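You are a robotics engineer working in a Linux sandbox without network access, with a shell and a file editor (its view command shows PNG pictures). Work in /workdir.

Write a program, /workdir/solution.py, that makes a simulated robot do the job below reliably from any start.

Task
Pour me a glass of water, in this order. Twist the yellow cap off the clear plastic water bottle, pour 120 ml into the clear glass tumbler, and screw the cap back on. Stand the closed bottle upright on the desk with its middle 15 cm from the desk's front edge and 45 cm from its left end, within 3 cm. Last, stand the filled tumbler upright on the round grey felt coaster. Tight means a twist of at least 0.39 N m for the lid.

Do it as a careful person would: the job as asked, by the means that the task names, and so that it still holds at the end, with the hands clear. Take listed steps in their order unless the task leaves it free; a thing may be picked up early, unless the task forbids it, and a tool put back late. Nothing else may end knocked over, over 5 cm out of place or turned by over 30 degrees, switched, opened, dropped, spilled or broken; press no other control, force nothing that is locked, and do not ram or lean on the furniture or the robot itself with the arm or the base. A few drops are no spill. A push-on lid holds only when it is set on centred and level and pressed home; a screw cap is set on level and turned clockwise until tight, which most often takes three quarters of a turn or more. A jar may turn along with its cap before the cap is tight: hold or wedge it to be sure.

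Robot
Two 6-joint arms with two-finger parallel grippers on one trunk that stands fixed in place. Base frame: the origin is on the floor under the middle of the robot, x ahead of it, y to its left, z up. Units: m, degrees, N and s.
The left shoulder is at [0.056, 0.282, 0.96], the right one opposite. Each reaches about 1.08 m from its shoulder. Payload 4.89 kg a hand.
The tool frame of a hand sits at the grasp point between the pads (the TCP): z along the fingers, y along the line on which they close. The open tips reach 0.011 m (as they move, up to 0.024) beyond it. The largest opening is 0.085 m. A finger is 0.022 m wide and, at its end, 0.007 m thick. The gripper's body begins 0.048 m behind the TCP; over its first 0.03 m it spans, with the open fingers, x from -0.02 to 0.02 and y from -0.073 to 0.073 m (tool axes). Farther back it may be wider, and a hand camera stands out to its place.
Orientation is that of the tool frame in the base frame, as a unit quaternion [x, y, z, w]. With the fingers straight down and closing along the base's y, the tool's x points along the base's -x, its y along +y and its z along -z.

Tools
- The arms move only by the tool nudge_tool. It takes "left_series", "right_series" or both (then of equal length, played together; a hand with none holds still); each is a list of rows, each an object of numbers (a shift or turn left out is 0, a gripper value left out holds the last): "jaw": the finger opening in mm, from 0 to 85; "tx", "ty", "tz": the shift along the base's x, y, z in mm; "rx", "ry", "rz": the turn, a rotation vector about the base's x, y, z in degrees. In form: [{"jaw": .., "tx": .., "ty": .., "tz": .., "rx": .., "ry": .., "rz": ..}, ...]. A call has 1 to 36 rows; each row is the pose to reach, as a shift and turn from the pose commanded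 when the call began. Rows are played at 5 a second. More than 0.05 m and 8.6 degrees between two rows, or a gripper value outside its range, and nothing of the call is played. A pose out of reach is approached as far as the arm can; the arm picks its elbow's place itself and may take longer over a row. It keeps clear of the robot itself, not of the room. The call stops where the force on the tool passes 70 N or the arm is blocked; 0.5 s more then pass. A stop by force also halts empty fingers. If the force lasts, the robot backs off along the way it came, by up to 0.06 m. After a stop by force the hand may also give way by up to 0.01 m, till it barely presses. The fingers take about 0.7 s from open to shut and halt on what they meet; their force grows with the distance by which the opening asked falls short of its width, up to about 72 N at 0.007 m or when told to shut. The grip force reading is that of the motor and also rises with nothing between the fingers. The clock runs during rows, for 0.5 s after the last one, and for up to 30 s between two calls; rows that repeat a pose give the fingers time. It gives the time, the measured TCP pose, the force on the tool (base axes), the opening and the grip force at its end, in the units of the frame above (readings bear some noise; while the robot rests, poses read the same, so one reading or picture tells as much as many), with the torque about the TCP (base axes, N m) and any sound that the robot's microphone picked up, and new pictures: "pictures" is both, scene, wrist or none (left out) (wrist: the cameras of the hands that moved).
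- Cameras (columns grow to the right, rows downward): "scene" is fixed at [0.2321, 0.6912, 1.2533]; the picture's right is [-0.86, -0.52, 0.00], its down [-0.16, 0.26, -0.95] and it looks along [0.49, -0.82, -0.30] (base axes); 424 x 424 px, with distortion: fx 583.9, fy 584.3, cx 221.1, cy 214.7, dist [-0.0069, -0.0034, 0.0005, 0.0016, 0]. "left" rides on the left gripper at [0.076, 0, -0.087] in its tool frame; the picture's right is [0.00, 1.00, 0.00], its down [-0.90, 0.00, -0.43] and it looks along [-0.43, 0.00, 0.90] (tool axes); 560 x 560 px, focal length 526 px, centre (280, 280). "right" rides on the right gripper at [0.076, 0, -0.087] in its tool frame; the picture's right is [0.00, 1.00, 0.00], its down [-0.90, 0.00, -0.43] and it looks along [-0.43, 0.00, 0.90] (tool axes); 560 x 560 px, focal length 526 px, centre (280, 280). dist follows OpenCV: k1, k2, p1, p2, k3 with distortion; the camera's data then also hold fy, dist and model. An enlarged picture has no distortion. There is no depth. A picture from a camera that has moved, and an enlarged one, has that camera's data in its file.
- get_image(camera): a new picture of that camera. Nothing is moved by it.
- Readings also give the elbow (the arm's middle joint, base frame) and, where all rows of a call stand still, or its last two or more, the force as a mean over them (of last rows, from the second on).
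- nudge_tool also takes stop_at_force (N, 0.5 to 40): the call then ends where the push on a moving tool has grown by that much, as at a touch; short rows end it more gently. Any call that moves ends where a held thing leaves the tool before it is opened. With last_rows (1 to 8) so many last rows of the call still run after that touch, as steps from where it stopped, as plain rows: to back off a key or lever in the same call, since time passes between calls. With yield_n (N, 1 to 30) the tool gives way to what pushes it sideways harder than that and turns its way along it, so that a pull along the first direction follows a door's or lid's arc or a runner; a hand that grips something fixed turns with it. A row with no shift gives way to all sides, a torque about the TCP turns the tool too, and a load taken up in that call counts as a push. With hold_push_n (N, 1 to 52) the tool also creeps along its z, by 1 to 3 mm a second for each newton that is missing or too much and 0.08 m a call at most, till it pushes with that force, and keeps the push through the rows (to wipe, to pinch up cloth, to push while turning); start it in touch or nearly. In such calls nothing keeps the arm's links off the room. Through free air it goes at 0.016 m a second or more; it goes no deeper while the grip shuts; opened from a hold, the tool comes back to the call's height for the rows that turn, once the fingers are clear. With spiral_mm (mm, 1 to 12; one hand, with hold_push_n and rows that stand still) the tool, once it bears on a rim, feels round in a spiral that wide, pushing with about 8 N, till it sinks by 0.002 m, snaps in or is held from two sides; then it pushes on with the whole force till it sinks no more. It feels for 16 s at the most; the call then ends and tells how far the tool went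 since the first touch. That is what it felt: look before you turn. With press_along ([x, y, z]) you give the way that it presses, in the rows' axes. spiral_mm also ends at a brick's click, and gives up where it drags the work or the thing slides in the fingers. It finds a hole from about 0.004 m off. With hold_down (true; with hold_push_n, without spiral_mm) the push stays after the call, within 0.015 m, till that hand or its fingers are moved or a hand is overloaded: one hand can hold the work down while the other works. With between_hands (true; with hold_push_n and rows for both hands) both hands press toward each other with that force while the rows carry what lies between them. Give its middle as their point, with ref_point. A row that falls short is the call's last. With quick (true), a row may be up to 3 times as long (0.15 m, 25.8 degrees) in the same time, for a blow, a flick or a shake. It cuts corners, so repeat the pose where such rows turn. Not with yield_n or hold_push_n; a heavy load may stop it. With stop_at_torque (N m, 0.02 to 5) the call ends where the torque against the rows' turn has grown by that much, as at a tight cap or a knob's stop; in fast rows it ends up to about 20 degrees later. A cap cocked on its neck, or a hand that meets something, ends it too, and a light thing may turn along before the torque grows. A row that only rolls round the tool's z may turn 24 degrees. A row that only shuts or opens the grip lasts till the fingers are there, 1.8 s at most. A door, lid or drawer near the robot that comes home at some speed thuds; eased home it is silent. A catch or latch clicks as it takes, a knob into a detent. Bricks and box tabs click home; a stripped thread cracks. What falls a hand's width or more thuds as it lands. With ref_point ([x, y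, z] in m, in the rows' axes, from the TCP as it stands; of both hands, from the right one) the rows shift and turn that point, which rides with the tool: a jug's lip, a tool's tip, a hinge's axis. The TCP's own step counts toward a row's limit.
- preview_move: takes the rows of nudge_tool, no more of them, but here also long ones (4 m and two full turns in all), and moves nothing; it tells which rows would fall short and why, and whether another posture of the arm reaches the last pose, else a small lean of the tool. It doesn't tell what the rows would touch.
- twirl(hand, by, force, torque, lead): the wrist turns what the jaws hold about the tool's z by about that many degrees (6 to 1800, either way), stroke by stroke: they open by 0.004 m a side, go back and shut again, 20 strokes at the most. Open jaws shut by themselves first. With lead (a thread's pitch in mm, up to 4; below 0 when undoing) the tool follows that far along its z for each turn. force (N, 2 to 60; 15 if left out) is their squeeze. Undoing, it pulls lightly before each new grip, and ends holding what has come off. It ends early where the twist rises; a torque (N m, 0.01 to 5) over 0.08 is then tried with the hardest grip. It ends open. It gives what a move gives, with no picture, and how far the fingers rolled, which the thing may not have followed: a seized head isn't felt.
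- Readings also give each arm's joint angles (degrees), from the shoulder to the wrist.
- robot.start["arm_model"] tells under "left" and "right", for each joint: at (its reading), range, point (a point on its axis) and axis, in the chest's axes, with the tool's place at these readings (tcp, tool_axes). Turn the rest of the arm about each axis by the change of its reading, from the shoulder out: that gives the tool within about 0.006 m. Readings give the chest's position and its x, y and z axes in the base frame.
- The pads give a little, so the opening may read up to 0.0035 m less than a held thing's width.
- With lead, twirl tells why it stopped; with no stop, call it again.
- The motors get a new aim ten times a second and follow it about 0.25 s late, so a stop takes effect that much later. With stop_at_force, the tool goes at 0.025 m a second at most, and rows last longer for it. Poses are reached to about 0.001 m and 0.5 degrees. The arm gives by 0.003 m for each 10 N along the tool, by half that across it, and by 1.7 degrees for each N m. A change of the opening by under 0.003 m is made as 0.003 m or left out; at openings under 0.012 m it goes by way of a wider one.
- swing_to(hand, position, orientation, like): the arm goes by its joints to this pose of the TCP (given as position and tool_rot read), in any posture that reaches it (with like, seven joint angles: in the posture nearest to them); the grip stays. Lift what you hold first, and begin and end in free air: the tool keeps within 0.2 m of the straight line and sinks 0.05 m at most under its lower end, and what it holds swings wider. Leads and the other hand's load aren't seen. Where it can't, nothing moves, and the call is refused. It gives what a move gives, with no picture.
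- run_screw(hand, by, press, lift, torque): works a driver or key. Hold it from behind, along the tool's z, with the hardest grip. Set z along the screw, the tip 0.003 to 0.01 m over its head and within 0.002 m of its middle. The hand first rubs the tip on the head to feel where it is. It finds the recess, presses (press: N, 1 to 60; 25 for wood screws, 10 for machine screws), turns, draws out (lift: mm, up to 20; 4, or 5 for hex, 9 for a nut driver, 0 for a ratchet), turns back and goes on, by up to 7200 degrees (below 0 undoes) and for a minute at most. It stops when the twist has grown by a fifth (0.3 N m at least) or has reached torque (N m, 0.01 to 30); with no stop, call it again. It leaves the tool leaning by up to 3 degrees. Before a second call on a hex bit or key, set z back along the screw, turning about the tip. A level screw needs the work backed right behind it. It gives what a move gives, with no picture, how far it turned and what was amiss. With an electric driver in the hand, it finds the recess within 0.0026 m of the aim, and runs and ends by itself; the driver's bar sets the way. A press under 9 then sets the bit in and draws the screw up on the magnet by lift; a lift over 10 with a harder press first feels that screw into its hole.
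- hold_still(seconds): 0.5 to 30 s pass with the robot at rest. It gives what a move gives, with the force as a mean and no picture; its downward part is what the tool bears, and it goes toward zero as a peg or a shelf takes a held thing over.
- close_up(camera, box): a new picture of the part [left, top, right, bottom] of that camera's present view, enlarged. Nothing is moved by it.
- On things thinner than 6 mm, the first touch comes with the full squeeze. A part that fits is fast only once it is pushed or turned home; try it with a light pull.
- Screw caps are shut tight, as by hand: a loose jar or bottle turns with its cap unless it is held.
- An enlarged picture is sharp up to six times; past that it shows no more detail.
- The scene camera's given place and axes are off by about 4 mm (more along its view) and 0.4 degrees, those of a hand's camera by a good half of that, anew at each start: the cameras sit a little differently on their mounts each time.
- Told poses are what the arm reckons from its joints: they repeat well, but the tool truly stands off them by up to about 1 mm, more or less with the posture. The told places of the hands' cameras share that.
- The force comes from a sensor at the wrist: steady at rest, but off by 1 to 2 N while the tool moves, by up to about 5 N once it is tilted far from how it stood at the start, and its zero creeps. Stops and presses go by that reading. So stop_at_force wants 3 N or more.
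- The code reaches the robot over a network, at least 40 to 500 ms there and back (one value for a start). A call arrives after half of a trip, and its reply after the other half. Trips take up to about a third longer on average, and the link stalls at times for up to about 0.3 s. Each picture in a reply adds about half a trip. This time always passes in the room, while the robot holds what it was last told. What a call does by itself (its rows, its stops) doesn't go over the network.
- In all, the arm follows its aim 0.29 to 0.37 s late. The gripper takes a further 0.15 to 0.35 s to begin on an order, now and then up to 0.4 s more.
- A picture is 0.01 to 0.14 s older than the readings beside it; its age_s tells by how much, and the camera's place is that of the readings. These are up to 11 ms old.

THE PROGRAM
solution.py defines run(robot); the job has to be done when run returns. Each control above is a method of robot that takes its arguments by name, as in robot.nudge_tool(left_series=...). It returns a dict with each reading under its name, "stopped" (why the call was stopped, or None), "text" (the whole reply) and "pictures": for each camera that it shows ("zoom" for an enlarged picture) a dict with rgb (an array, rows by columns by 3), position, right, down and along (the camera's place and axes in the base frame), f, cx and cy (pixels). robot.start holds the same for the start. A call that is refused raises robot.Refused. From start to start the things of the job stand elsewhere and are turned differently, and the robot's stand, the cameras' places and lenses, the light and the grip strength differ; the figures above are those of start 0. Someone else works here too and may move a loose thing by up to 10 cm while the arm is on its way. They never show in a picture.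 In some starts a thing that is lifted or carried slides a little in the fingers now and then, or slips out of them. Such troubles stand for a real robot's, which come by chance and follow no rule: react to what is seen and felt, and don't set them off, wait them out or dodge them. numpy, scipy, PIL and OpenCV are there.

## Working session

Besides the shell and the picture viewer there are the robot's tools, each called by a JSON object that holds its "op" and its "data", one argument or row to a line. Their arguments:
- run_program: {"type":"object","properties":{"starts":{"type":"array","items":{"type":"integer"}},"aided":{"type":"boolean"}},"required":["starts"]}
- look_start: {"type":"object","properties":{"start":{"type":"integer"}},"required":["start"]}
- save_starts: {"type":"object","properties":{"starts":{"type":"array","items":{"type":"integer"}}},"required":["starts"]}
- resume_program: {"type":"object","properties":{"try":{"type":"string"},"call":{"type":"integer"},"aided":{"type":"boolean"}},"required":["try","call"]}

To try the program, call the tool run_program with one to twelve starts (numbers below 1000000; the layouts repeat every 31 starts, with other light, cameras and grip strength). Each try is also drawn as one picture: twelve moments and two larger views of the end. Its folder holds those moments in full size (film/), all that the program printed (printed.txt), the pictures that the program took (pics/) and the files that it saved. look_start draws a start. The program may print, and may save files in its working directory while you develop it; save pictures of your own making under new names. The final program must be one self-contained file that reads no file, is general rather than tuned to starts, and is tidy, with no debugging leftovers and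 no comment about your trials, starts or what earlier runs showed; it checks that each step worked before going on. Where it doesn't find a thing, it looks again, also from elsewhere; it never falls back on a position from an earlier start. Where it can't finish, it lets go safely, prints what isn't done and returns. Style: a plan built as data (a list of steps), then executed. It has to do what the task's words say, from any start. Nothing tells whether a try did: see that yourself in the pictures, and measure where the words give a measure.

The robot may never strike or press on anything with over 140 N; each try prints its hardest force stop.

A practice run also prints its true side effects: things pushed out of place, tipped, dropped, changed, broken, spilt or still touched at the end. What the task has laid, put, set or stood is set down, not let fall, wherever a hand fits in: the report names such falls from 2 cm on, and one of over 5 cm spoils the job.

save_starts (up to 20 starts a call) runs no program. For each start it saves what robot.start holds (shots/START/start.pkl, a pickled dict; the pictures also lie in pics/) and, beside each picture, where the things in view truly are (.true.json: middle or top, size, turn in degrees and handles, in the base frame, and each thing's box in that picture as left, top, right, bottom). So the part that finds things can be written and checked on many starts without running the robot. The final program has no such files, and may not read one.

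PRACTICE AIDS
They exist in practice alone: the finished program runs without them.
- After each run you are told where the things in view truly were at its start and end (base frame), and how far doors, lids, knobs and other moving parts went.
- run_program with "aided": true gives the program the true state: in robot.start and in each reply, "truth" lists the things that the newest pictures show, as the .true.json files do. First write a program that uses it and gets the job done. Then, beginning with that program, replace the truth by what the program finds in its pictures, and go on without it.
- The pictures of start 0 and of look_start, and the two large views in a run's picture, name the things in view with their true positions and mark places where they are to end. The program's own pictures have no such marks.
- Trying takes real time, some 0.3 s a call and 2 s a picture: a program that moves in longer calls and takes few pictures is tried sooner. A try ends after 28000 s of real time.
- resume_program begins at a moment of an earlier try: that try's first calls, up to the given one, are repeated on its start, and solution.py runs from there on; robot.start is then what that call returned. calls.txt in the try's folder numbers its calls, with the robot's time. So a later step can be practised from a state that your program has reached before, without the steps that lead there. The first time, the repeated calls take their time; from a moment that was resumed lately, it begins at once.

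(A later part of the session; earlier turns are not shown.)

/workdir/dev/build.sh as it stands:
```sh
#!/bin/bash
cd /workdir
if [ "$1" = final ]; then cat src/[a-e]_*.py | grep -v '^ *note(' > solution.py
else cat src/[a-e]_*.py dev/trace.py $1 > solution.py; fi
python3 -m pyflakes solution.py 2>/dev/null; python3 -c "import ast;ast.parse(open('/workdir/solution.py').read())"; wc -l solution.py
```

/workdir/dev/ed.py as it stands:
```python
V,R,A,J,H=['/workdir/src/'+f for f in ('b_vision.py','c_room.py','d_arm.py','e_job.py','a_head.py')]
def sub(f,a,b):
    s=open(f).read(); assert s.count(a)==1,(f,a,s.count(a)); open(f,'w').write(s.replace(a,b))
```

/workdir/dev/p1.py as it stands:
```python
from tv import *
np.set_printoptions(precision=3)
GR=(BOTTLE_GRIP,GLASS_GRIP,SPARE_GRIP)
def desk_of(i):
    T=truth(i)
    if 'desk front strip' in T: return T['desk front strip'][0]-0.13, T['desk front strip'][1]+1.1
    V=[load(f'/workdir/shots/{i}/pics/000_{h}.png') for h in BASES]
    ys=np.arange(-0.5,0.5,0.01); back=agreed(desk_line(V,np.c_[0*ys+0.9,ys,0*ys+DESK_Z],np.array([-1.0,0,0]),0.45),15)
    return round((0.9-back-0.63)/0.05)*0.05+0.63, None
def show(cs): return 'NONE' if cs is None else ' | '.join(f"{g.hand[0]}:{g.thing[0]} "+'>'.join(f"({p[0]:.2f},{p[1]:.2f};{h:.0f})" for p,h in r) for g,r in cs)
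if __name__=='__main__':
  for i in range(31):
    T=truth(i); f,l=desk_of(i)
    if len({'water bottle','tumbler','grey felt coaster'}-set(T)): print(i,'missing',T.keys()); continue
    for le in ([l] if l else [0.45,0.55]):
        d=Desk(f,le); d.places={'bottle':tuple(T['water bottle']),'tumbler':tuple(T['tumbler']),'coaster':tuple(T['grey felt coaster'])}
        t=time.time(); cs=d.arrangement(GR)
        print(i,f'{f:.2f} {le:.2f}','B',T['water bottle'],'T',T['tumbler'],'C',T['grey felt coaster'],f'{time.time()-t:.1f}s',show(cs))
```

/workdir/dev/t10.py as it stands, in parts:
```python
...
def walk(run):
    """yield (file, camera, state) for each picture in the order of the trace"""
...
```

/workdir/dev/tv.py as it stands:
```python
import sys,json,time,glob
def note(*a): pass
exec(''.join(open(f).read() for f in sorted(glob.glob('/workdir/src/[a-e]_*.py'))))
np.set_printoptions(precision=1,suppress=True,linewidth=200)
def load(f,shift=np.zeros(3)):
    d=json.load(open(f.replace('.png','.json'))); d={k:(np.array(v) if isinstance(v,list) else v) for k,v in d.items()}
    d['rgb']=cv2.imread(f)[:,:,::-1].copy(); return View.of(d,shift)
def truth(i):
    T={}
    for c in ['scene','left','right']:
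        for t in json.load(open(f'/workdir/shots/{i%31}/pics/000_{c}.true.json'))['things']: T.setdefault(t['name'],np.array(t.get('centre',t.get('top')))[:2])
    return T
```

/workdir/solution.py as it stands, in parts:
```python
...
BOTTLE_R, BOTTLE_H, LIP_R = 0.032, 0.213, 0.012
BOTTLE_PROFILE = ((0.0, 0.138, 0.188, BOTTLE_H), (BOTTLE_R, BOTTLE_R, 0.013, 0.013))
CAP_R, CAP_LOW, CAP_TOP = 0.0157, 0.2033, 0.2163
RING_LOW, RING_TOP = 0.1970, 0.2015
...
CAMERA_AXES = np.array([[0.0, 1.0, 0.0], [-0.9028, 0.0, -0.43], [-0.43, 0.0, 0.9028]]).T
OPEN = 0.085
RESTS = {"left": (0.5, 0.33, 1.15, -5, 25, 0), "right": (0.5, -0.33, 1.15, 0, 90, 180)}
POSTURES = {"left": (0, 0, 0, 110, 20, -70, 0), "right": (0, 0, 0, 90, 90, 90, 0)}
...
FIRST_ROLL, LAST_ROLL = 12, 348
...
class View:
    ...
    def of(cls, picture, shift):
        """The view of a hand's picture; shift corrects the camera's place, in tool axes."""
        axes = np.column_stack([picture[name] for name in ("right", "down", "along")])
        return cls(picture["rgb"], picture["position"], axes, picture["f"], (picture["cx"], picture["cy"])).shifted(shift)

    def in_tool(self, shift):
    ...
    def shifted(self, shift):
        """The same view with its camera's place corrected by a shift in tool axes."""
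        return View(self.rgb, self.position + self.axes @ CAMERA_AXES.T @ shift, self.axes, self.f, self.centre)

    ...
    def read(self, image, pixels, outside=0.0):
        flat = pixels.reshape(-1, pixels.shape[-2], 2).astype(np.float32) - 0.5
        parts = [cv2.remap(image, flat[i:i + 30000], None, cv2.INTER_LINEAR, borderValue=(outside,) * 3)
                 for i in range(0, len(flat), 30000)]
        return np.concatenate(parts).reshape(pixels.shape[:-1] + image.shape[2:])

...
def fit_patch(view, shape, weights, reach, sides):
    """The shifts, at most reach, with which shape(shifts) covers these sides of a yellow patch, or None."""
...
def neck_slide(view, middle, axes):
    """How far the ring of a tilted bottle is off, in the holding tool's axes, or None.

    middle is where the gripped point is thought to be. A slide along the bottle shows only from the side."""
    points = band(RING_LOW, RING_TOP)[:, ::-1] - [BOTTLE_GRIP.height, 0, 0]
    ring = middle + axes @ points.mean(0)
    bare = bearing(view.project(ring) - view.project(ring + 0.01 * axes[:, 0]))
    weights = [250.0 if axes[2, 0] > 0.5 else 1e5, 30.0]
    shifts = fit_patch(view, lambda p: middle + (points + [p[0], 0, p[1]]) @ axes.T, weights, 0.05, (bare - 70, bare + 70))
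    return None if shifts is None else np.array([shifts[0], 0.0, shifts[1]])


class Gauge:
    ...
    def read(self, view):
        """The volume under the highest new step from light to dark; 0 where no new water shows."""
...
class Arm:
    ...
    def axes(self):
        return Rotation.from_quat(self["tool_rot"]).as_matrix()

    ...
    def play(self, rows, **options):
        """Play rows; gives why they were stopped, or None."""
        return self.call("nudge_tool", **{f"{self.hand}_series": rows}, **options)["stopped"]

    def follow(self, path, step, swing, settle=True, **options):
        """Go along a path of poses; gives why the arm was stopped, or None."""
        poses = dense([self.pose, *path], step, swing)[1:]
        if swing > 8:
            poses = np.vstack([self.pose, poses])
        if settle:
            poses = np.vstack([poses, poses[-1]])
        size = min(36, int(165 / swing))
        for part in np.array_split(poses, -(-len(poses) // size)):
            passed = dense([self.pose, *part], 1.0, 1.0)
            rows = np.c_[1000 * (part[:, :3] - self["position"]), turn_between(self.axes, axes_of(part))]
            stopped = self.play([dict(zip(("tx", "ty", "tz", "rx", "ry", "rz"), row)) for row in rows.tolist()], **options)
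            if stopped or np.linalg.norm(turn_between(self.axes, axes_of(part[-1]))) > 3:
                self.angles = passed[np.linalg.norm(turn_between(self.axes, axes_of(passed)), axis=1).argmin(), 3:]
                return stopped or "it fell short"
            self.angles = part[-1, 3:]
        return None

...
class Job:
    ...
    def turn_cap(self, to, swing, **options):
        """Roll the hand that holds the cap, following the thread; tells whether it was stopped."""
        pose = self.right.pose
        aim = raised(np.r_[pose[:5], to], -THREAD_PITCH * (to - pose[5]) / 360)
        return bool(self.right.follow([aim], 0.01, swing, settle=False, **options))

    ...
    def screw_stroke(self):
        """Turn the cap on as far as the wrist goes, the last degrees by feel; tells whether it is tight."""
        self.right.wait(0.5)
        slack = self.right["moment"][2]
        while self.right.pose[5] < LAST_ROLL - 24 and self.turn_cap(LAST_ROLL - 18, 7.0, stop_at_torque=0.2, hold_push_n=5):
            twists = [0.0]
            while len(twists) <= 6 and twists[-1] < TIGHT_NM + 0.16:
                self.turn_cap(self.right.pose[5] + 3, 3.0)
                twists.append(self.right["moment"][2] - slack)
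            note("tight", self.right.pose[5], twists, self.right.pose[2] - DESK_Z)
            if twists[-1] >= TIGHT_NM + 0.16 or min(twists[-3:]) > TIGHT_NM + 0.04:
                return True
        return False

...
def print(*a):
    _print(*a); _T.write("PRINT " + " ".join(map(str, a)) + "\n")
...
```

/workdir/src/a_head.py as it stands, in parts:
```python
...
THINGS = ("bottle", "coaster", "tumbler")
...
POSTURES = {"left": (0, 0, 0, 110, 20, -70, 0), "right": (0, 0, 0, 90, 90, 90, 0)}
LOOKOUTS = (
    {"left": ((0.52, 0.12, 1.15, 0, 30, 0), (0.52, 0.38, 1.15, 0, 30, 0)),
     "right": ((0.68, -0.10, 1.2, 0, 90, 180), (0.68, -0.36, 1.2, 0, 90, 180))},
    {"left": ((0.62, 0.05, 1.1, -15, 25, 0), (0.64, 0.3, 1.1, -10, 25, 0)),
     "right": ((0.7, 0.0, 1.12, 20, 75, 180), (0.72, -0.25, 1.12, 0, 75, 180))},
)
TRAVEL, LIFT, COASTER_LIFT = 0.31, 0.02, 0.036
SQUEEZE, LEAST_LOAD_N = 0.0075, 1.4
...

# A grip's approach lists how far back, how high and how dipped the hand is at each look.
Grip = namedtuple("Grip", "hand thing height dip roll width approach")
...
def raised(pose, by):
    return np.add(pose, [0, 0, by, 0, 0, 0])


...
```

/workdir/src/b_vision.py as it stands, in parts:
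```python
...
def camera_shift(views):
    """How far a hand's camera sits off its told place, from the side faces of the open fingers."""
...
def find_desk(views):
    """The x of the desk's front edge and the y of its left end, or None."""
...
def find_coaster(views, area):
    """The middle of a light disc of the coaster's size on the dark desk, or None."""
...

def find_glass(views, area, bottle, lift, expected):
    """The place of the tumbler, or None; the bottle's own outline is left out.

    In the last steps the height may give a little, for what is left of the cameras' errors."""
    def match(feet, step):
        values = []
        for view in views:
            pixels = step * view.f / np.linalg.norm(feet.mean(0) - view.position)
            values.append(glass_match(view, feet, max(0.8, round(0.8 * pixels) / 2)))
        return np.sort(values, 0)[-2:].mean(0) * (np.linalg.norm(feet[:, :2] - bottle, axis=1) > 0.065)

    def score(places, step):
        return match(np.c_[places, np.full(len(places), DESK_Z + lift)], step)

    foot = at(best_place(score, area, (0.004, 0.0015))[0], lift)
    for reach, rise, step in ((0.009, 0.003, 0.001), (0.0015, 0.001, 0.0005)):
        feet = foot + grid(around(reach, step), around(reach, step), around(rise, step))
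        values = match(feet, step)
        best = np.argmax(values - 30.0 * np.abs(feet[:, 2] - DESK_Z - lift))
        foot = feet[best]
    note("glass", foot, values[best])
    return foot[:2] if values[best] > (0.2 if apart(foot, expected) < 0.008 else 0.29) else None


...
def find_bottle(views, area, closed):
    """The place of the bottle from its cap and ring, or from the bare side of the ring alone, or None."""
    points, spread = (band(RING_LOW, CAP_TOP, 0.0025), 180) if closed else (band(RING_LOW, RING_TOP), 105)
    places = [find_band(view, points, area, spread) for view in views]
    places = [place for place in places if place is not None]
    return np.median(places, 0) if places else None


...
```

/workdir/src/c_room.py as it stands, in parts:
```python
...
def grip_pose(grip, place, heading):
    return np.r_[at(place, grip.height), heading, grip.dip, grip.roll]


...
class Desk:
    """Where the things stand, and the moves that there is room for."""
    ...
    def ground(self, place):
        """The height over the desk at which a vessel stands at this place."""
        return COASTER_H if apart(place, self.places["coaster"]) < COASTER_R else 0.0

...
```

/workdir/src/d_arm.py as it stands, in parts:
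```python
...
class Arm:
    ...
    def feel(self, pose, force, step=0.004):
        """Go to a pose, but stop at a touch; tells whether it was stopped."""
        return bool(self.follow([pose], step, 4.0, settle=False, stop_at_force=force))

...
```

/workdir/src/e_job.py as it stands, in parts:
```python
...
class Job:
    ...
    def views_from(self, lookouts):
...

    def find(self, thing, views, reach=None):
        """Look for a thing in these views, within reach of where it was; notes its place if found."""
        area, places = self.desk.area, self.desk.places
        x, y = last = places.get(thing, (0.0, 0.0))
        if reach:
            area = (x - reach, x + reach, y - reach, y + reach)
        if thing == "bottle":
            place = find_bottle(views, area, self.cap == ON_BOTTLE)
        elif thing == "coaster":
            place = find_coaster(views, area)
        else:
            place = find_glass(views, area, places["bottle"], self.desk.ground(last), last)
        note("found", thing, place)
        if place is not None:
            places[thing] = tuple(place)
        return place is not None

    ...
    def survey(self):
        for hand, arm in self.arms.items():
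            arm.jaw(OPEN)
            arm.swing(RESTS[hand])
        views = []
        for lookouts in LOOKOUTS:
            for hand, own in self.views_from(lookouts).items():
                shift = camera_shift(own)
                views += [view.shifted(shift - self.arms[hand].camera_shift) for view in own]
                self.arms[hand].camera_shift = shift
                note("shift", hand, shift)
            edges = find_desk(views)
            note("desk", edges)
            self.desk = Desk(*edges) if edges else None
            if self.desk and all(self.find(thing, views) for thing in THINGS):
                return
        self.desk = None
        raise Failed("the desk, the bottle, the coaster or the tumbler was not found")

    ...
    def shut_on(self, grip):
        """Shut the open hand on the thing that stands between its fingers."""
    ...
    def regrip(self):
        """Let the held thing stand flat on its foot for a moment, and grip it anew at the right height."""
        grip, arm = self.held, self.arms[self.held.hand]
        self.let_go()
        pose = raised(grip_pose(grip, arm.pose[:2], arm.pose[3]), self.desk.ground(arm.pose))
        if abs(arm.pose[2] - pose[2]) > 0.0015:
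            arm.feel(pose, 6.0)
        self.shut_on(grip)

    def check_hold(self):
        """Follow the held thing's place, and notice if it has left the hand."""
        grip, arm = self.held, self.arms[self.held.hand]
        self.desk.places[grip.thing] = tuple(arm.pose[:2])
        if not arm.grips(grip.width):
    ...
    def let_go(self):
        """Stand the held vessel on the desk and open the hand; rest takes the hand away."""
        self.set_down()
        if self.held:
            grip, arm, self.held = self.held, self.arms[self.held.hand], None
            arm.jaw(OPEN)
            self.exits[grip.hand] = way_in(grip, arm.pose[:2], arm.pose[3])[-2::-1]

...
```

```bash
cd /workdir/dev; cat > e32.py <<'E'
from ed import *
sub(H,'''LOOKOUTS = (
    {"left": ((0.52, 0.12, 1.15, 0, 30, 0), (0.52, 0.38, 1.15, 0, 30, 0)),
     "right": ((0.68, -0.10, 1.2, 0, 90, 180), (0.68, -0.36, 1.2, 0, 90, 180))},
    {"left": ((0.62, 0.05, 1.1, -15, 25, 0), (0.64, 0.3, 1.1, -10, 25, 0)),
     "right": ((0.7, 0.0, 1.12, 20, 75, 180), (0.72, -0.25, 1.12, 0, 75, 180))},
)
TRAVEL,''','''TRAVEL,''')
sub(H,'''# A grip's approach''','''# The rounds of looks over the desk: each hand's poses, and how well the tumbler's faint outline has to fit by then.
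LOOKOUTS = (
    ({"left": ((0.52, 0.12, 1.15, 0, 30, 0), (0.52, 0.38, 1.15, 0, 30, 0)),
      "right": ((0.68, -0.10, 1.2, 0, 90, 180), (0.68, -0.36, 1.2, 0, 90, 180))}, 0.33),
    ({"left": ((0.62, 0.05, 1.1, -15, 25, 0), (0.64, 0.3, 1.1, -10, 25, 0)),
      "right": ((0.7, 0.0, 1.12, 20, 75, 180), (0.72, -0.25, 1.12, 0, 75, 180))}, 0.24),
)

# A grip's approach''')
sub(V,'def find_glass(views, area, bottle, lift, expected):','def find_glass(views, area, bottle, lift, expected, least):')
sub(V,'''< 0.008 else 0.29) else None''','''< 0.008 else least) else None''')
sub(J,'def find(self, thing, views, reach=None):','def find(self, thing, views, reach=None, least=0.29):')
sub(J,'self.desk.ground(last), last)','self.desk.ground(last), last, least)')
sub(J,'''        for lookouts in LOOKOUTS:
            for hand, own''','''        for lookouts, least in LOOKOUTS:
            for hand, own''')
sub(J,'all(self.find(thing, views) for thing in THINGS)','all(self.find(thing, views, least=least) for thing in THINGS)')
sub(J,'''        for lookouts in LOOKOUTS:
            views += chain(*self.views_from(lookouts).values())
            if all(self.find(thing, views) for thing in things):''','''        for lookouts, least in LOOKOUTS:
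            views += chain(*self.views_from(lookouts).values())
            if all(self.find(thing, views, least=least) for thing in things):''')
sub(J,'''        """Let the held thing stand flat on its foot for a moment, and grip it anew at the right height."""
        grip, arm = self.held, self.arms[self.held.hand]
        self.let_go()
        pose = raised(grip_pose(grip, arm.pose[:2], arm.pose[3]), self.desk.ground(arm.pose))
        if abs(arm.pose[2] - pose[2]) > 0.0015:
            arm.feel(pose, 6.0)
        self.shut_on(grip)
''','''        """Let the held thing stand flat on its foot for a moment, and grip it anew at the right height.

        Where a finger meets the thing on the way down, a grip in between brings it to the middle."""
        grip, arm = self.held, self.arms[self.held.hand]
        for _ in range(3):
            self.let_go()
            pose = raised(grip_pose(grip, arm.pose[:2], arm.pose[3]), self.desk.ground(arm.pose))
            stopped = abs(arm.pose[2] - pose[2]) > 0.0015 and arm.feel(pose, 6.0)
            self.shut_on(grip)
            if not stopped:
                return
''')
E
python3 e32.py; cd ..; dev/build.sh; grep -n "find_glass\|LOOKOUTS" dev/mock.py dev/m2.py; cd dev; python3 mock.py 0 1 2>&1 | tail -4
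```

```text
1464 solution.py
dev/mock.py:58:    G.update(camera_shift=lambda v:np.zeros(3),find_desk=lambda v:(f,l),find_bottle=seen('bottle',0.21),find_glass=seen('tumbler',0.05),find_coaster=seen('coaster',0),neck_slide=lambda *a:np.zeros(3),cap_slide=lambda v:0.0,glass_foot=lambda v,p:G['at'](p))
0 t 277 vol 120 turn 253.91032740793315 [ 0. -0.] [ 0.002 -0.002] {'left': None, 'right': None}
The tumbler holds 120 ml.
Done.
1 t 304 vol 120 turn 253.9048610782058 [0. 0.] [-0.003 -0.001] {'left': None, 'right': None}
```

```bash
cd /workdir; for d in runs/01[5-8]_start*; do awk -v d=$d '/# level/{l=$3} /# calm/{print l, d}' $d/trace.txt; done | sort -g | head -6; echo; for d in runs/01[5-8]_start*; do awk -v d=$d '/# level/{l=$3} /# pour/{if($4==0&&l>m)m=l} END{print m, d}' $d/trace.txt; done | sort -gr | head -6; echo; for d in runs/01[5-8]_start*; do awk -v d=$d '/# pour/{if($4>0&&!p){p=1;print $4,$3,d}}' $d/trace.txt; done | sort -g | (head -4; echo; tail -4)
```

```text
0.1088 runs/016_start25
0.1104 runs/018_start118
0.1148 runs/018_start121
0.1163 runs/018_start118
0.1193 runs/017_start107
0.1199 runs/018_start121

0.0318 runs/016_start29
0.0276 runs/015_start27
0.0262 runs/018_start115
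0.0250 runs/017_start107
0.0224 runs/017_start106
0.0216 runs/016_start41

11.8223 71.0000 runs/015_start10
12.2737 72.5000 runs/017_start109
12.8759 74.0000 runs/016_start39
13.5481 80.0000 runs/018_start118
```

```bash
cd /workdir; dev/build.sh final; awk 'length>120{print FILENAME": "FNR": "length}' src/*.py; grep -n "start\b\|starts\|trial\|earlier\|debug\|truth" solution.py | grep -v "start)" | cut -c1-170; python3 - <<'E'
import ast,re
s=open('/workdir/solution.py').read()
names=set()
for n in ast.walk(ast.parse(s)):
    if isinstance(n,(ast.FunctionDef,ast.ClassDef)): names.add(n.name)
    if isinstance(n,ast.Name) and isinstance(n.ctx,ast.Store): names.add(n.id)
    if isinstance(n,ast.Attribute) and isinstance(n.ctx,ast.Store): names.add(n.attr)
print([n for n in names if len(re.findall(r'\b'+n+r'\b',s))<2])
E
```

```text
1402 solution.py
src/b_vision.py: 17: 122
src/b_vision.py: 323: 123
src/d_arm.py: 47: 123
src/e_job.py: 354: 124
223:def desk_line(views, starts, way, span):
224:    """Distances from the start points, along way, at which the dark desk top ends."""
226:    points = starts[:, None] + steps[:, None] * way
227:    found = np.full(len(starts), np.nan)
371:def fit_outline(view, outline, shape, start, weights, sides):
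372:    """Fit the convex outline of shape(parameters) to a patch; weights tie them to their start.
405:        start = view.position + ray * 2 * CAP_R * view.f / max(high[0] - low[0], 1.0) - middle
406:        if abs(start[2] - DESK_Z) > 0.08:
410:        foot, misfit = fit_outline(view, outline, lambda p: points + p, start, np.array([0, 0, 3000.0]),
428:    start = np.zeros(len(weights))
430:    fits = [fit_outline(view, outline, shape, start, np.array(weights), sides) for outline in yellow_patches(view)
498:    The left arm works with its wrist turned over, the right one as it starts."""
637:    def route(self, grip, start, end, other, last_heading=None):
639:        first = start, self.heading_at(grip, start, other)
['BOTTLE_PROFILE', '__getitem__']
```

```bash
cd /workdir; grep -n BOTTLE_PROFILE dev/*.py | cut -c1-120; cd dev; cat > e33.py <<'E'
from ed import *
sub(H,'''BOTTLE_PROFILE = ((0.0, 0.138, 0.188, BOTTLE_H), (BOTTLE_R, BOTTLE_R, 0.013, 0.013))
''','')
sub(R,'The left arm works with its wrist turned over, the right one as it starts.','The left arm works with its wrist turned over.')
sub(V,'''        return cls(picture["rgb"], picture["position"], axes, picture["f"], (picture["cx"], picture["cy"])).shifted(shift)
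''','''        view = cls(picture["rgb"], picture["position"], axes, picture["f"], (picture["cx"], picture["cy"]))
        return view.shifted(shift)
''')
sub(V,'''    shifts = fit_patch(view, lambda p: middle + (points + [p[0], 0, p[1]]) @ axes.T, weights, 0.05, (bare - 70, bare + 70))
''','''    shifts = fit_patch(view, lambda p: middle + (points + [p[0], 0, p[1]]) @ axes.T, weights, 0.05,
                       (bare - 70, bare + 70))
''')
sub(A,'''            stopped = self.play([dict(zip(("tx", "ty", "tz", "rx", "ry", "rz"), row)) for row in rows.tolist()], **options)
''','''            stopped = self.play([dict(zip(ROW_KEYS, row)) for row in rows.tolist()], **options)
''')
sub(H,'''OPEN = 0.085
''','''ROW_KEYS = ("tx", "ty", "tz", "rx", "ry", "rz")
OPEN = 0.085
''')
sub(J,'''        while self.right.pose[5] < LAST_ROLL - 24 and self.turn_cap(LAST_ROLL - 18, 7.0, stop_at_torque=0.2, hold_push_n=5):
''','''        while (self.right.pose[5] < LAST_ROLL - 24
               and self.turn_cap(LAST_ROLL - 18, 7.0, stop_at_torque=0.2, hold_push_n=5)):
''')
E
python3 e33.py; cd ..; dev/build.sh; cd dev; python3 mock.py 0 1 2>&1 | tail -3; cd ..; dev/build.sh final; grep -c "note" solution.py; grep -n "note" solution.py; cp solution.py /tmp/final_v5.py
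```

```text
1467 solution.py
The tumbler holds 120 ml.
Done.
1 t 324 vol 120 turn 253.99780622078774 [0. 0.] [0.001 0.001] {'left': None, 'right': None}
1405 solution.py
1
939:        """Look for a thing in these views, within reach of where it was; notes its place if found."""
```

{"op": "run_program", "data": {
  "starts": [200,201,202,203,204,205,206,207,208,209,210,211]
}}

```text
start 200: the program ran to its end; ended at 272 s after 220 calls; force stops 0; side effects: none; picture: runs/019_start200/film.png
truly, at the start (base frame, m): water bottle middle [0.964, 0.229, 0.856], turned 95.0 degrees; tumbler middle [0.89, -0.104, 0.796], turned -143.0 degrees; grey felt coaster middle [0.765, -0.173, 0.752], turned -174.0 degrees; lid middle [0.964, 0.229, 0.96], turned 95.0 degrees
truly, at the end (base frame, m): water bottle middle [0.829, 0.052, 0.856], turned 80.0 degrees; tumbler middle [0.764, -0.172, 0.801], turned -144.0 degrees; grey felt coaster middle [0.765, -0.173, 0.752], turned -174.0 degrees
truly, parts that move: remote sleep button slides from 0 (shut) to 2 (open) mm: -0 at the start, -0 to -0 on the way, -0 at the end; remote timer button slides from 0 (shut) to 2 (open) mm: -0 at the start, -0 to -0 on the way, -0 at the end; remote fan button slides from 0 (shut) to 2 (open) mm: -0 at the start, -0 to -0 on the way, -0 at the end; remote swing button slides from 0 (shut) to 2 (open) mm: -0 at the start, -0 to -0 on the way, -0 at the end; remote plus button slides from 0 (shut) to 2 (open) mm: -0 at the start, -0 to -0 on the way, -0 at the end; remote minus button slides from 0 (shut) to 2 (open) mm: -0 at the start, -0 to -0 on the way, -0 at the end; remote battery cover slides from 0 (shut) to 50 (open) mm: 0 at the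 start, 0 to 0 on the way, 0 at the end; control key slides from 0 (shut) to 4 (open) mm: -0 at the start, -0 to -0 on the way, -0 at the end
The tumbler holds 123 ml.
Done.

start 201: the program ran to its end; ended at 148 s after 100 calls; force stops 0; side effects: none; picture: runs/019_start201/film.png
truly, at the start (base frame, m): water bottle middle [0.791, 0.306, 0.856], turned 84.0 degrees; tumbler middle [0.99, -0.029, 0.796], turned 3.0 degrees; desk front strip top [0.76, -0.6, 0.75], turned -90.0 degrees; grey felt coaster middle [0.738, -0.287, 0.752], turned 30.0 degrees; lid middle [0.791, 0.306, 0.96], turned 84.0 degrees
truly, at the end (base frame, m): water bottle middle [0.791, 0.306, 0.856], turned 84.0 degrees; tumbler middle [0.99, -0.029, 0.796], turned 3.0 degrees; desk front strip top [0.76, -0.6, 0.75], turned -90.0 degrees; grey felt coaster middle [0.738, -0.287, 0.752], turned 30.0 degrees; lid middle [0.791, 0.306, 0.96], turned 84.0 degrees
Could not find the things: the desk, the bottle, the coaster or the tumbler was not found.
Could not find the things: the desk, the bottle, the coaster or the tumbler was not found.
Could not find the things: the desk, the bottle, the coaster or the tumbler was not found.
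Could not find the things: the desk, the bottle, the coaster or the tumbler was not found.
Not done: find the things; twist the cap off; pour the water; screw the cap back on; stand the bottle at its place; stand the tumbler on the coaster; see that all stands as asked.

start 202: the program ran to its end; ended at 373 s after 223 calls; force stops 0; side effects: none; picture: runs/019_start202/film.png
truly, at the start (base frame, m): water bottle middle [0.84, 0.21, 0.856], turned 162.0 degrees; tumbler middle [0.899, -0.168, 0.796], turned -168.0 degrees; grey felt coaster middle [0.683, -0.201, 0.752], turned -85.0 degrees; lid middle [0.84, 0.21, 0.96], turned 162.0 degrees
truly, at the end (base frame, m): water bottle middle [0.777, 0.002, 0.856], turned 146.0 degrees; tumbler middle [0.684, -0.2, 0.801], turned -165.0 degrees; grey felt coaster middle [0.683, -0.201, 0.752], turned -85.0 degrees
truly, parts that move: remote timer button slides from 0 (shut) to 2 (open) mm: -0 at the start, -0 to -0 on the way, -0 at the end; remote sleep button slides from 0 (shut) to 2 (open) mm: -0 at the start, -0 to -0 on the way, -0 at the end; remote swing button slides from 0 (shut) to 2 (open) mm: -0 at the start, -0 to -0 on the way, -0 at the end; remote fan button slides from 0 (shut) to 2 (open) mm: -0 at the start, -0 to -0 on the way, -0 at the end; remote battery cover slides from 0 (shut) to 50 (open) mm: 0 at the start, 0 to 0 on the way, 0 at the end; remote minus button slides from 0 (shut) to 2 (open) mm: -0 at the start, -0 to -0 on the way, -0 at the end; remote plus button slides from 0 (shut) to 2 (open) mm: -0 at the start, -0 to -0 on the way, -0 at the end; remote mode button slides from 0 (shut) to 2 (open) mm: -0 at the start, -0 to -0 on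 the way, -0 at the end
The tumbler holds 119 ml.
Done.

start 203: the program ran to its end; ended at 334 s after 257 calls; force stops 0; side effects: none; picture: runs/019_start203/film.png
truly, at the start (base frame, m): water bottle middle [0.729, 0.085, 0.856], turned 36.0 degrees; tumbler middle [0.888, 0.164, 0.796], turned 89.0 degrees; grey felt coaster middle [0.742, -0.207, 0.752], turned -82.0 degrees; lid middle [0.729, 0.085, 0.96], turned 36.0 degrees
truly, at the end (base frame, m): water bottle middle [0.832, 0.05, 0.856], turned 41.0 degrees; tumbler middle [0.738, -0.208, 0.801], turned 70.0 degrees; grey felt coaster middle [0.742, -0.207, 0.752], turned -82.0 degrees
truly, parts that move: control key slides from 0 (shut) to 4 (open) mm: -0 at the start, -0 to -0 on the way, -0 at the end; menu key slides from 0 (shut) to 4 (open) mm: -0 at the start, -0 to -0 on the way, -0 at the end; shift key slides from 0 (shut) to 4 (open) mm: -0 at the start, -0 to -0 on the way, -0 at the end; alt key slides from 0 (shut) to 4 (open) mm: -0 at the start, -0 to -0 on the way, -0 at the end; caps lock key slides from 0 (shut) to 4 (open) mm: -0 at the start, -0 to -0 on the way, -0 at the end; z key slides from 0 (shut) to 4 (open) mm: -0 at the start, -0 to -0 on the way, -0 at the end; tab key slides from 0 (shut) to 4 (open) mm: -0 at the start, -0 to -0 on the way, -0 at the end; a key slides from 0 (shut) to 4 (open) mm: -0 at the start, -0 to -0 on the way, -0 at the end
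The tumbler holds 121 ml.
Done.

start 204: the program ran to its end; ended at 388 s after 278 calls; force stops 0; side effects: none; picture: runs/019_start204/film.png
truly, at the start (base frame, m): water bottle middle [0.68, 0.177, 0.856], turned -57.0 degrees; tumbler middle [0.882, -0.221, 0.796], turned 101.0 degrees; grey felt coaster middle [0.667, -0.272, 0.752], turned -87.0 degrees; lid middle [0.68, 0.177, 0.96], turned -57.0 degrees
truly, at the end (base frame, m): water bottle middle [0.782, -0.001, 0.856], turned -67.0 degrees; tumbler middle [0.659, -0.276, 0.801], turned 61.0 degrees; grey felt coaster middle [0.659, -0.277, 0.752], turned -86.0 degrees
truly, parts that move: remote timer button slides from 0 (shut) to 2 (open) mm: -0 at the start, -0 to -0 on the way, -0 at the end; remote sleep button slides from 0 (shut) to 2 (open) mm: -0 at the start, -0 to -0 on the way, -0 at the end; control key slides from 0 (shut) to 4 (open) mm: -0 at the start, -0 to -0 on the way, -0 at the end; remote swing button slides from 0 (shut) to 2 (open) mm: -0 at the start, -0 to -0 on the way, -0 at the end; remote fan button slides from 0 (shut) to 2 (open) mm: -0 at the start, -0 to -0 on the way, -0 at the end; remote battery cover slides from 0 (shut) to 50 (open) mm: 0 at the start, 0 to 0 on the way, 0 at the end; remote minus button slides from 0 (shut) to 2 (open) mm: -0 at the start, -0 to -0 on the way, -0 at the end; menu key slides from 0 (shut) to 4 (open) mm: -0 at the start, -0 to -0 on the way, -0 at the end
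The bottle has slid in the fingers; gripping it anew.
The tumbler holds 116 ml.
The bottle has slid in the fingers; gripping it anew.
The tumbler has slid in the fingers; gripping it anew.
Done.

start 205: the program ran to its end; ended at 335 s after 244 calls; force stops 0; side effects: none; picture: runs/019_start205/film.png
truly, at the start (base frame, m): water bottle middle [0.92, 0.067, 0.856], turned 23.0 degrees; tumbler middle [0.947, -0.065, 0.796], turned -92.0 degrees; grey felt coaster middle [0.729, -0.405, 0.752], turned 54.0 degrees; lid middle [0.92, 0.067, 0.96], turned 23.0 degrees
truly, at the end (base frame, m): water bottle middle [0.83, 0.0, 0.856], turned 16.0 degrees; tumbler middle [0.729, -0.407, 0.801], turned -110.0 degrees; desk front strip top [0.81, -0.65, 0.75], turned -90.0 degrees; grey felt coaster middle [0.729, -0.405, 0.752], turned 54.0 degrees
truly, parts that move: remote sleep button slides from 0 (shut) to 2 (open) mm: -0 at the start, -0 to -0 on the way, -0 at the end; remote timer button slides from 0 (shut) to 2 (open) mm: -0 at the start, -0 to -0 on the way, -0 at the end; remote battery cover slides from 0 (shut) to 50 (open) mm: 0 at the start, 0 to 0 on the way, 0 at the end; remote fan button slides from 0 (shut) to 2 (open) mm: -0 at the start, -0 to -0 on the way, -0 at the end; remote swing button slides from 0 (shut) to 2 (open) mm: -0 at the start, -0 to -0 on the way, -0 at the end; remote plus button slides from 0 (shut) to 2 (open) mm: -0 at the start, -0 to -0 on the way, -0 at the end; remote minus button slides from 0 (shut) to 2 (open) mm: -0 at the start, -0 to -0 on the way, -0 at the end; remote power button slides from 0 (shut) to 2 (open) mm: -0 at the start, -0 to -0 on the way, -0 at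 the end
The tumbler holds 122 ml.
Done.

start 206: the program ran to its end; ended at 322 s after 225 calls; force stops 0; side effects: none; picture: runs/019_start206/film.png
truly, at the start (base frame, m): water bottle middle [0.798, 0.168, 0.856], turned 90.0 degrees; tumbler middle [0.856, -0.093, 0.796], turned 13.0 degrees; grey felt coaster middle [0.896, -0.218, 0.752], turned 92.0 degrees; lid middle [0.798, 0.168, 0.96], turned 90.0 degrees
truly, at the end (base frame, m): water bottle middle [0.829, 0.002, 0.856], turned 79.0 degrees; tumbler middle [0.895, -0.219, 0.801], turned 4.0 degrees; grey felt coaster middle [0.896, -0.218, 0.752], turned 92.0 degrees
truly, parts that move: remote battery cover slides from 0 (shut) to 50 (open) mm: 0 at the start, 0 to 0 on the way, 0 at the end; remote sleep button slides from 0 (shut) to 2 (open) mm: -0 at the start, -0 to -0 on the way, -0 at the end; remote timer button slides from 0 (shut) to 2 (open) mm: -0 at the start, -0 to -0 on the way, -0 at the end; remote fan button slides from 0 (shut) to 2 (open) mm: -0 at the start, -0 to -0 on the way, -0 at the end; remote swing button slides from 0 (shut) to 2 (open) mm: -0 at the start, -0 to -0 on the way, -0 at the end; remote minus button slides from 0 (shut) to 2 (open) mm: -0 at the start, -0 to -0 on the way, -0 at the end; remote plus button slides from 0 (shut) to 2 (open) mm: -0 at the start, -0 to -0 on the way, -0 at the end; control key slides from 0 (shut) to 4 (open) mm: -0 at the start, -0 to -0 on the way, -0 at the end
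The tumbler holds 119 ml.
Done.

start 207: the program ran to its end; ended at 337 s after 211 calls; force stops 0; side effects: none; picture: runs/019_start207/film.png
truly, at the start (base frame, m): water bottle middle [0.805, 0.132, 0.856], turned 55.0 degrees; tumbler middle [0.945, -0.163, 0.796], turned -110.0 degrees; grey felt coaster middle [0.786, -0.195, 0.752], turned -132.0 degrees; lid middle [0.805, 0.132, 0.96], turned 55.0 degrees
truly, at the end (base frame, m): water bottle middle [0.832, 0.052, 0.856], turned 50.0 degrees; tumbler middle [0.788, -0.194, 0.801], turned -109.0 degrees; grey felt coaster middle [0.786, -0.195, 0.752], turned -132.0 degrees
truly, parts that move: remote timer button slides from 0 (shut) to 2 (open) mm: -0 at the start, -0 to -0 on the way, -0 at the end; remote sleep button slides from 0 (shut) to 2 (open) mm: -0 at the start, -0 to -0 on the way, -0 at the end; remote swing button slides from 0 (shut) to 2 (open) mm: -0 at the start, -0 to -0 on the way, -0 at the end; control key slides from 0 (shut) to 4 (open) mm: -0 at the start, -0 to -0 on the way, -0 at the end; remote fan button slides from 0 (shut) to 2 (open) mm: -0 at the start, -0 to -0 on the way, -0 at the end; menu key slides from 0 (shut) to 4 (open) mm: -0 at the start, -0 to -0 on the way, -0 at the end; remote minus button slides from 0 (shut) to 2 (open) mm: -0 at the start, -0 to -0 on the way, -0 at the end; remote battery cover slides from 0 (shut) to 50 (open) mm: 0 at the start, 0 to 0 on the way, 0 at the end
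The tumbler holds 118 ml.
Done.

start 208: the program ran to its end; ended at 315 s after 222 calls; force stops 0; side effects: none; picture: runs/019_start208/film.png
truly, at the start (base frame, m): water bottle middle [0.673, 0.186, 0.856], turned 171.0 degrees; tumbler middle [0.88, -0.093, 0.796], turned -56.0 degrees; grey felt coaster middle [0.71, -0.081, 0.752], turned 165.0 degrees; lid middle [0.673, 0.186, 0.96], turned 171.0 degrees
truly, at the end (base frame, m): water bottle middle [0.782, 0.047, 0.856], turned 168.0 degrees; tumbler middle [0.706, -0.082, 0.801], turned -50.0 degrees; desk front strip top [0.76, -0.6, 0.75], turned -90.0 degrees; grey felt coaster middle [0.711, -0.081, 0.752], turned 166.0 degrees; lid middle [0.782, 0.047, 0.96], turned -116.0 degrees
truly, parts that move: remote timer button slides from 0 (shut) to 2 (open) mm: -0 at the start, -0 to -0 on the way, -0 at the end; remote sleep button slides from 0 (shut) to 2 (open) mm: -0 at the start, -0 to -0 on the way, -0 at the end; remote swing button slides from 0 (shut) to 2 (open) mm: -0 at the start, -0 to -0 on the way, -0 at the end; remote battery cover slides from 0 (shut) to 50 (open) mm: 0 at the start, 0 to 0 on the way, 0 at the end; remote fan button slides from 0 (shut) to 2 (open) mm: -0 at the start, -0 to -0 on the way, -0 at the end; remote minus button slides from 0 (shut) to 2 (open) mm: -0 at the start, -0 to -0 on the way, -0 at the end; remote plus button slides from 0 (shut) to 2 (open) mm: -0 at the start, -0 to -0 on the way, -0 at the end; remote mode button slides from 0 (shut) to 2 (open) mm: -0 at the start, -0 to -0 on the way, -0 at the end
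The tumbler holds 122 ml.
The tumbler has slid in the fingers; gripping it anew.
Done.

start 209: the program ran to its end; ended at 355 s after 223 calls; force stops 0; side effects: none; picture: runs/019_start209/film.png
truly, at the start (base frame, m): water bottle middle [0.835, 0.352, 0.856], turned 170.0 degrees; tumbler middle [0.869, 0.037, 0.796], turned -179.0 degrees; grey felt coaster middle [0.85, -0.149, 0.752], turned 58.0 degrees; lid middle [0.835, 0.352, 0.96], turned 170.0 degrees
truly, at the end (base frame, m): water bottle middle [0.782, 0.102, 0.856], turned 151.0 degrees; tumbler middle [0.852, -0.149, 0.801], turned 168.0 degrees; grey felt coaster middle [0.85, -0.149, 0.752], turned 58.0 degrees; lid middle [0.782, 0.102, 0.96], turned -136.0 degrees
truly, parts that move: remote timer button slides from 0 (shut) to 2 (open) mm: -0 at the start, -0 to -0 on the way, -0 at the end; remote sleep button slides from 0 (shut) to 2 (open) mm: -0 at the start, -0 to -0 on the way, -0 at the end; remote battery cover slides from 0 (shut) to 50 (open) mm: 0 at the start, 0 to 0 on the way, 0 at the end; remote fan button slides from 0 (shut) to 2 (open) mm: -0 at the start, -0 to -0 on the way, -0 at the end; remote swing button slides from 0 (shut) to 2 (open) mm: -0 at the start, -0 to -0 on the way, -0 at the end; remote plus button slides from 0 (shut) to 2 (open) mm: -0 at the start, -0 to -0 on the way, -0 at the end; remote minus button slides from 0 (shut) to 2 (open) mm: -0 at the start, -0 to -0 on the way, -0 at the end; control key slides from 0 (shut) to 4 (open) mm: -0 at the start, -0 to -0 on the way, -0 at the end
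The tumbler stands elsewhere; planning anew.
The tumbler holds 117 ml.
Done.

start 210: the program ran to its end; ended at 338 s after 224 calls; force stops 0; side effects: none; picture: runs/019_start210/film.png
truly, at the start (base frame, m): water bottle middle [0.725, 0.148, 0.856], turned 49.0 degrees; tumbler middle [0.946, 0.218, 0.796], turned -77.0 degrees; grey felt coaster middle [0.735, -0.217, 0.752], turned 50.0 degrees; lid middle [0.725, 0.148, 0.96], turned 49.0 degrees
truly, at the end (base frame, m): water bottle middle [0.83, 0.098, 0.856], turned 48.0 degrees; tumbler middle [0.735, -0.218, 0.801], turned -90.0 degrees; grey felt coaster middle [0.735, -0.217, 0.752], turned 50.0 degrees; lid middle [0.83, 0.098, 0.96], turned 122.0 degrees
truly, parts that move: remote battery cover slides from 0 (shut) to 50 (open) mm: 0 at the start, 0 to 0 on the way, 0 at the end; remote sleep button slides from 0 (shut) to 2 (open) mm: -0 at the start, -0 to -0 on the way, -0 at the end; remote timer button slides from 0 (shut) to 2 (open) mm: -0 at the start, -0 to -0 on the way, -0 at the end; remote fan button slides from 0 (shut) to 2 (open) mm: -0 at the start, -0 to -0 on the way, -0 at the end; remote swing button slides from 0 (shut) to 2 (open) mm: -0 at the start, -0 to -0 on the way, -0 at the end; remote plus button slides from 0 (shut) to 2 (open) mm: -0 at the start, -0 to -0 on the way, -0 at the end; remote minus button slides from 0 (shut) to 2 (open) mm: -0 at the start, -0 to -0 on the way, -0 at the end; phone side button slides from 0 (shut) to 1 (open) mm: -0 at the start, -0 to -0 on the way, -0 at the end
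The tumbler holds 116 ml.
Done.

start 211: the program ran to its end; ended at 305 s after 205 calls; force stops 0; side effects: none; picture: runs/019_start211/film.png
truly, at the start (base frame, m): water bottle middle [0.839, 0.124, 0.856], turned -88.0 degrees; tumbler middle [0.864, -0.005, 0.796], turned -19.0 degrees; desk front strip top [0.81, -0.55, 0.75], turned -90.0 degrees; grey felt coaster middle [0.75, -0.259, 0.752], turned -106.0 degrees; lid middle [0.839, 0.124, 0.96], turned -88.0 degrees
truly, at the end (base frame, m): water bottle middle [0.829, 0.1, 0.856], turned -90.0 degrees; tumbler middle [0.75, -0.257, 0.801], turned -34.0 degrees; desk front strip top [0.81, -0.55, 0.75], turned -90.0 degrees; grey felt coaster middle [0.75, -0.259, 0.752], turned -105.0 degrees; lid middle [0.829, 0.1, 0.96], turned -12.0 degrees
truly, parts that move: remote battery cover slides from 0 (shut) to 50 (open) mm: 0 at the start, 0 to 0 on the way, 0 at the end; remote timer button slides from 0 (shut) to 2 (open) mm: -0 at the start, -0 to -0 on the way, -0 at the end; remote sleep button slides from 0 (shut) to 2 (open) mm: -0 at the start, -0 to -0 on the way, -0 at the end; remote swing button slides from 0 (shut) to 2 (open) mm: -0 at the start, -0 to -0 on the way, -0 at the end; remote fan button slides from 0 (shut) to 2 (open) mm: -0 at the start, -0 to -0 on the way, -0 at the end; remote minus button slides from 0 (shut) to 2 (open) mm: -0 at the start, -0 to -0 on the way, -0 at the end; remote plus button slides from 0 (shut) to 2 (open) mm: -0 at the start, -0 to -0 on the way, -0 at the end; control key slides from 0 (shut) to 4 (open) mm: -0 at the start, -0 to -0 on the way, -0 at the end
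The tumbler holds 116 ml.
Done.
```

```bash
cd /workdir/dev; cat > t27.py <<'E'
import tv
from tv import *
np.set_printoptions(precision=4,suppress=True)
tv.note=print
run=sys.argv[1]
fs=sorted(f for f in glob.glob(f'/workdir/runs/{run}/pics/*.png') if '/000_' not in f)[:8]
views=[]
for k in range(0,8,2):
    own=[load(f) for f in fs[k:k+2]]; sh=camera_shift(own); views+=[v.shifted(sh) for v in own]; print(fs[k][-14:],sh)
    if k in (2,6):
        e=find_desk(views); print('desk',e)
        if e:
            d=Desk(*e); b=find_bottle(views,d.area,True); print(b,find_coaster(views,d.area))
            if b is not None: print(find_glass(views,d.area,b,0,(0,0),0.24))
cv2.imwrite('/workdir/pics/m1.png',np.vstack([np.hstack([v.rgb for v in views[k:k+4]]) for k in (0,4)])[...,::-1])
E
python3 t27.py 019_start201
```

```text
s/007_left.png [ 0.0005  0.0012 -0.0045]
/013_right.png [ 0.0005  0.0028 -0.0012]
desk (0.631, 0.502)
[0.7939 0.3072] [ 0.736 -0.288]
glass [ 0.9905 -0.0275  0.75  ] 0.32288181665021964
[ 0.9905 -0.0275]
s/020_left.png [ 0.0005  0.0012 -0.0047]
/026_right.png [ 0.0003  0.0028 -0.0008]
desk None
```

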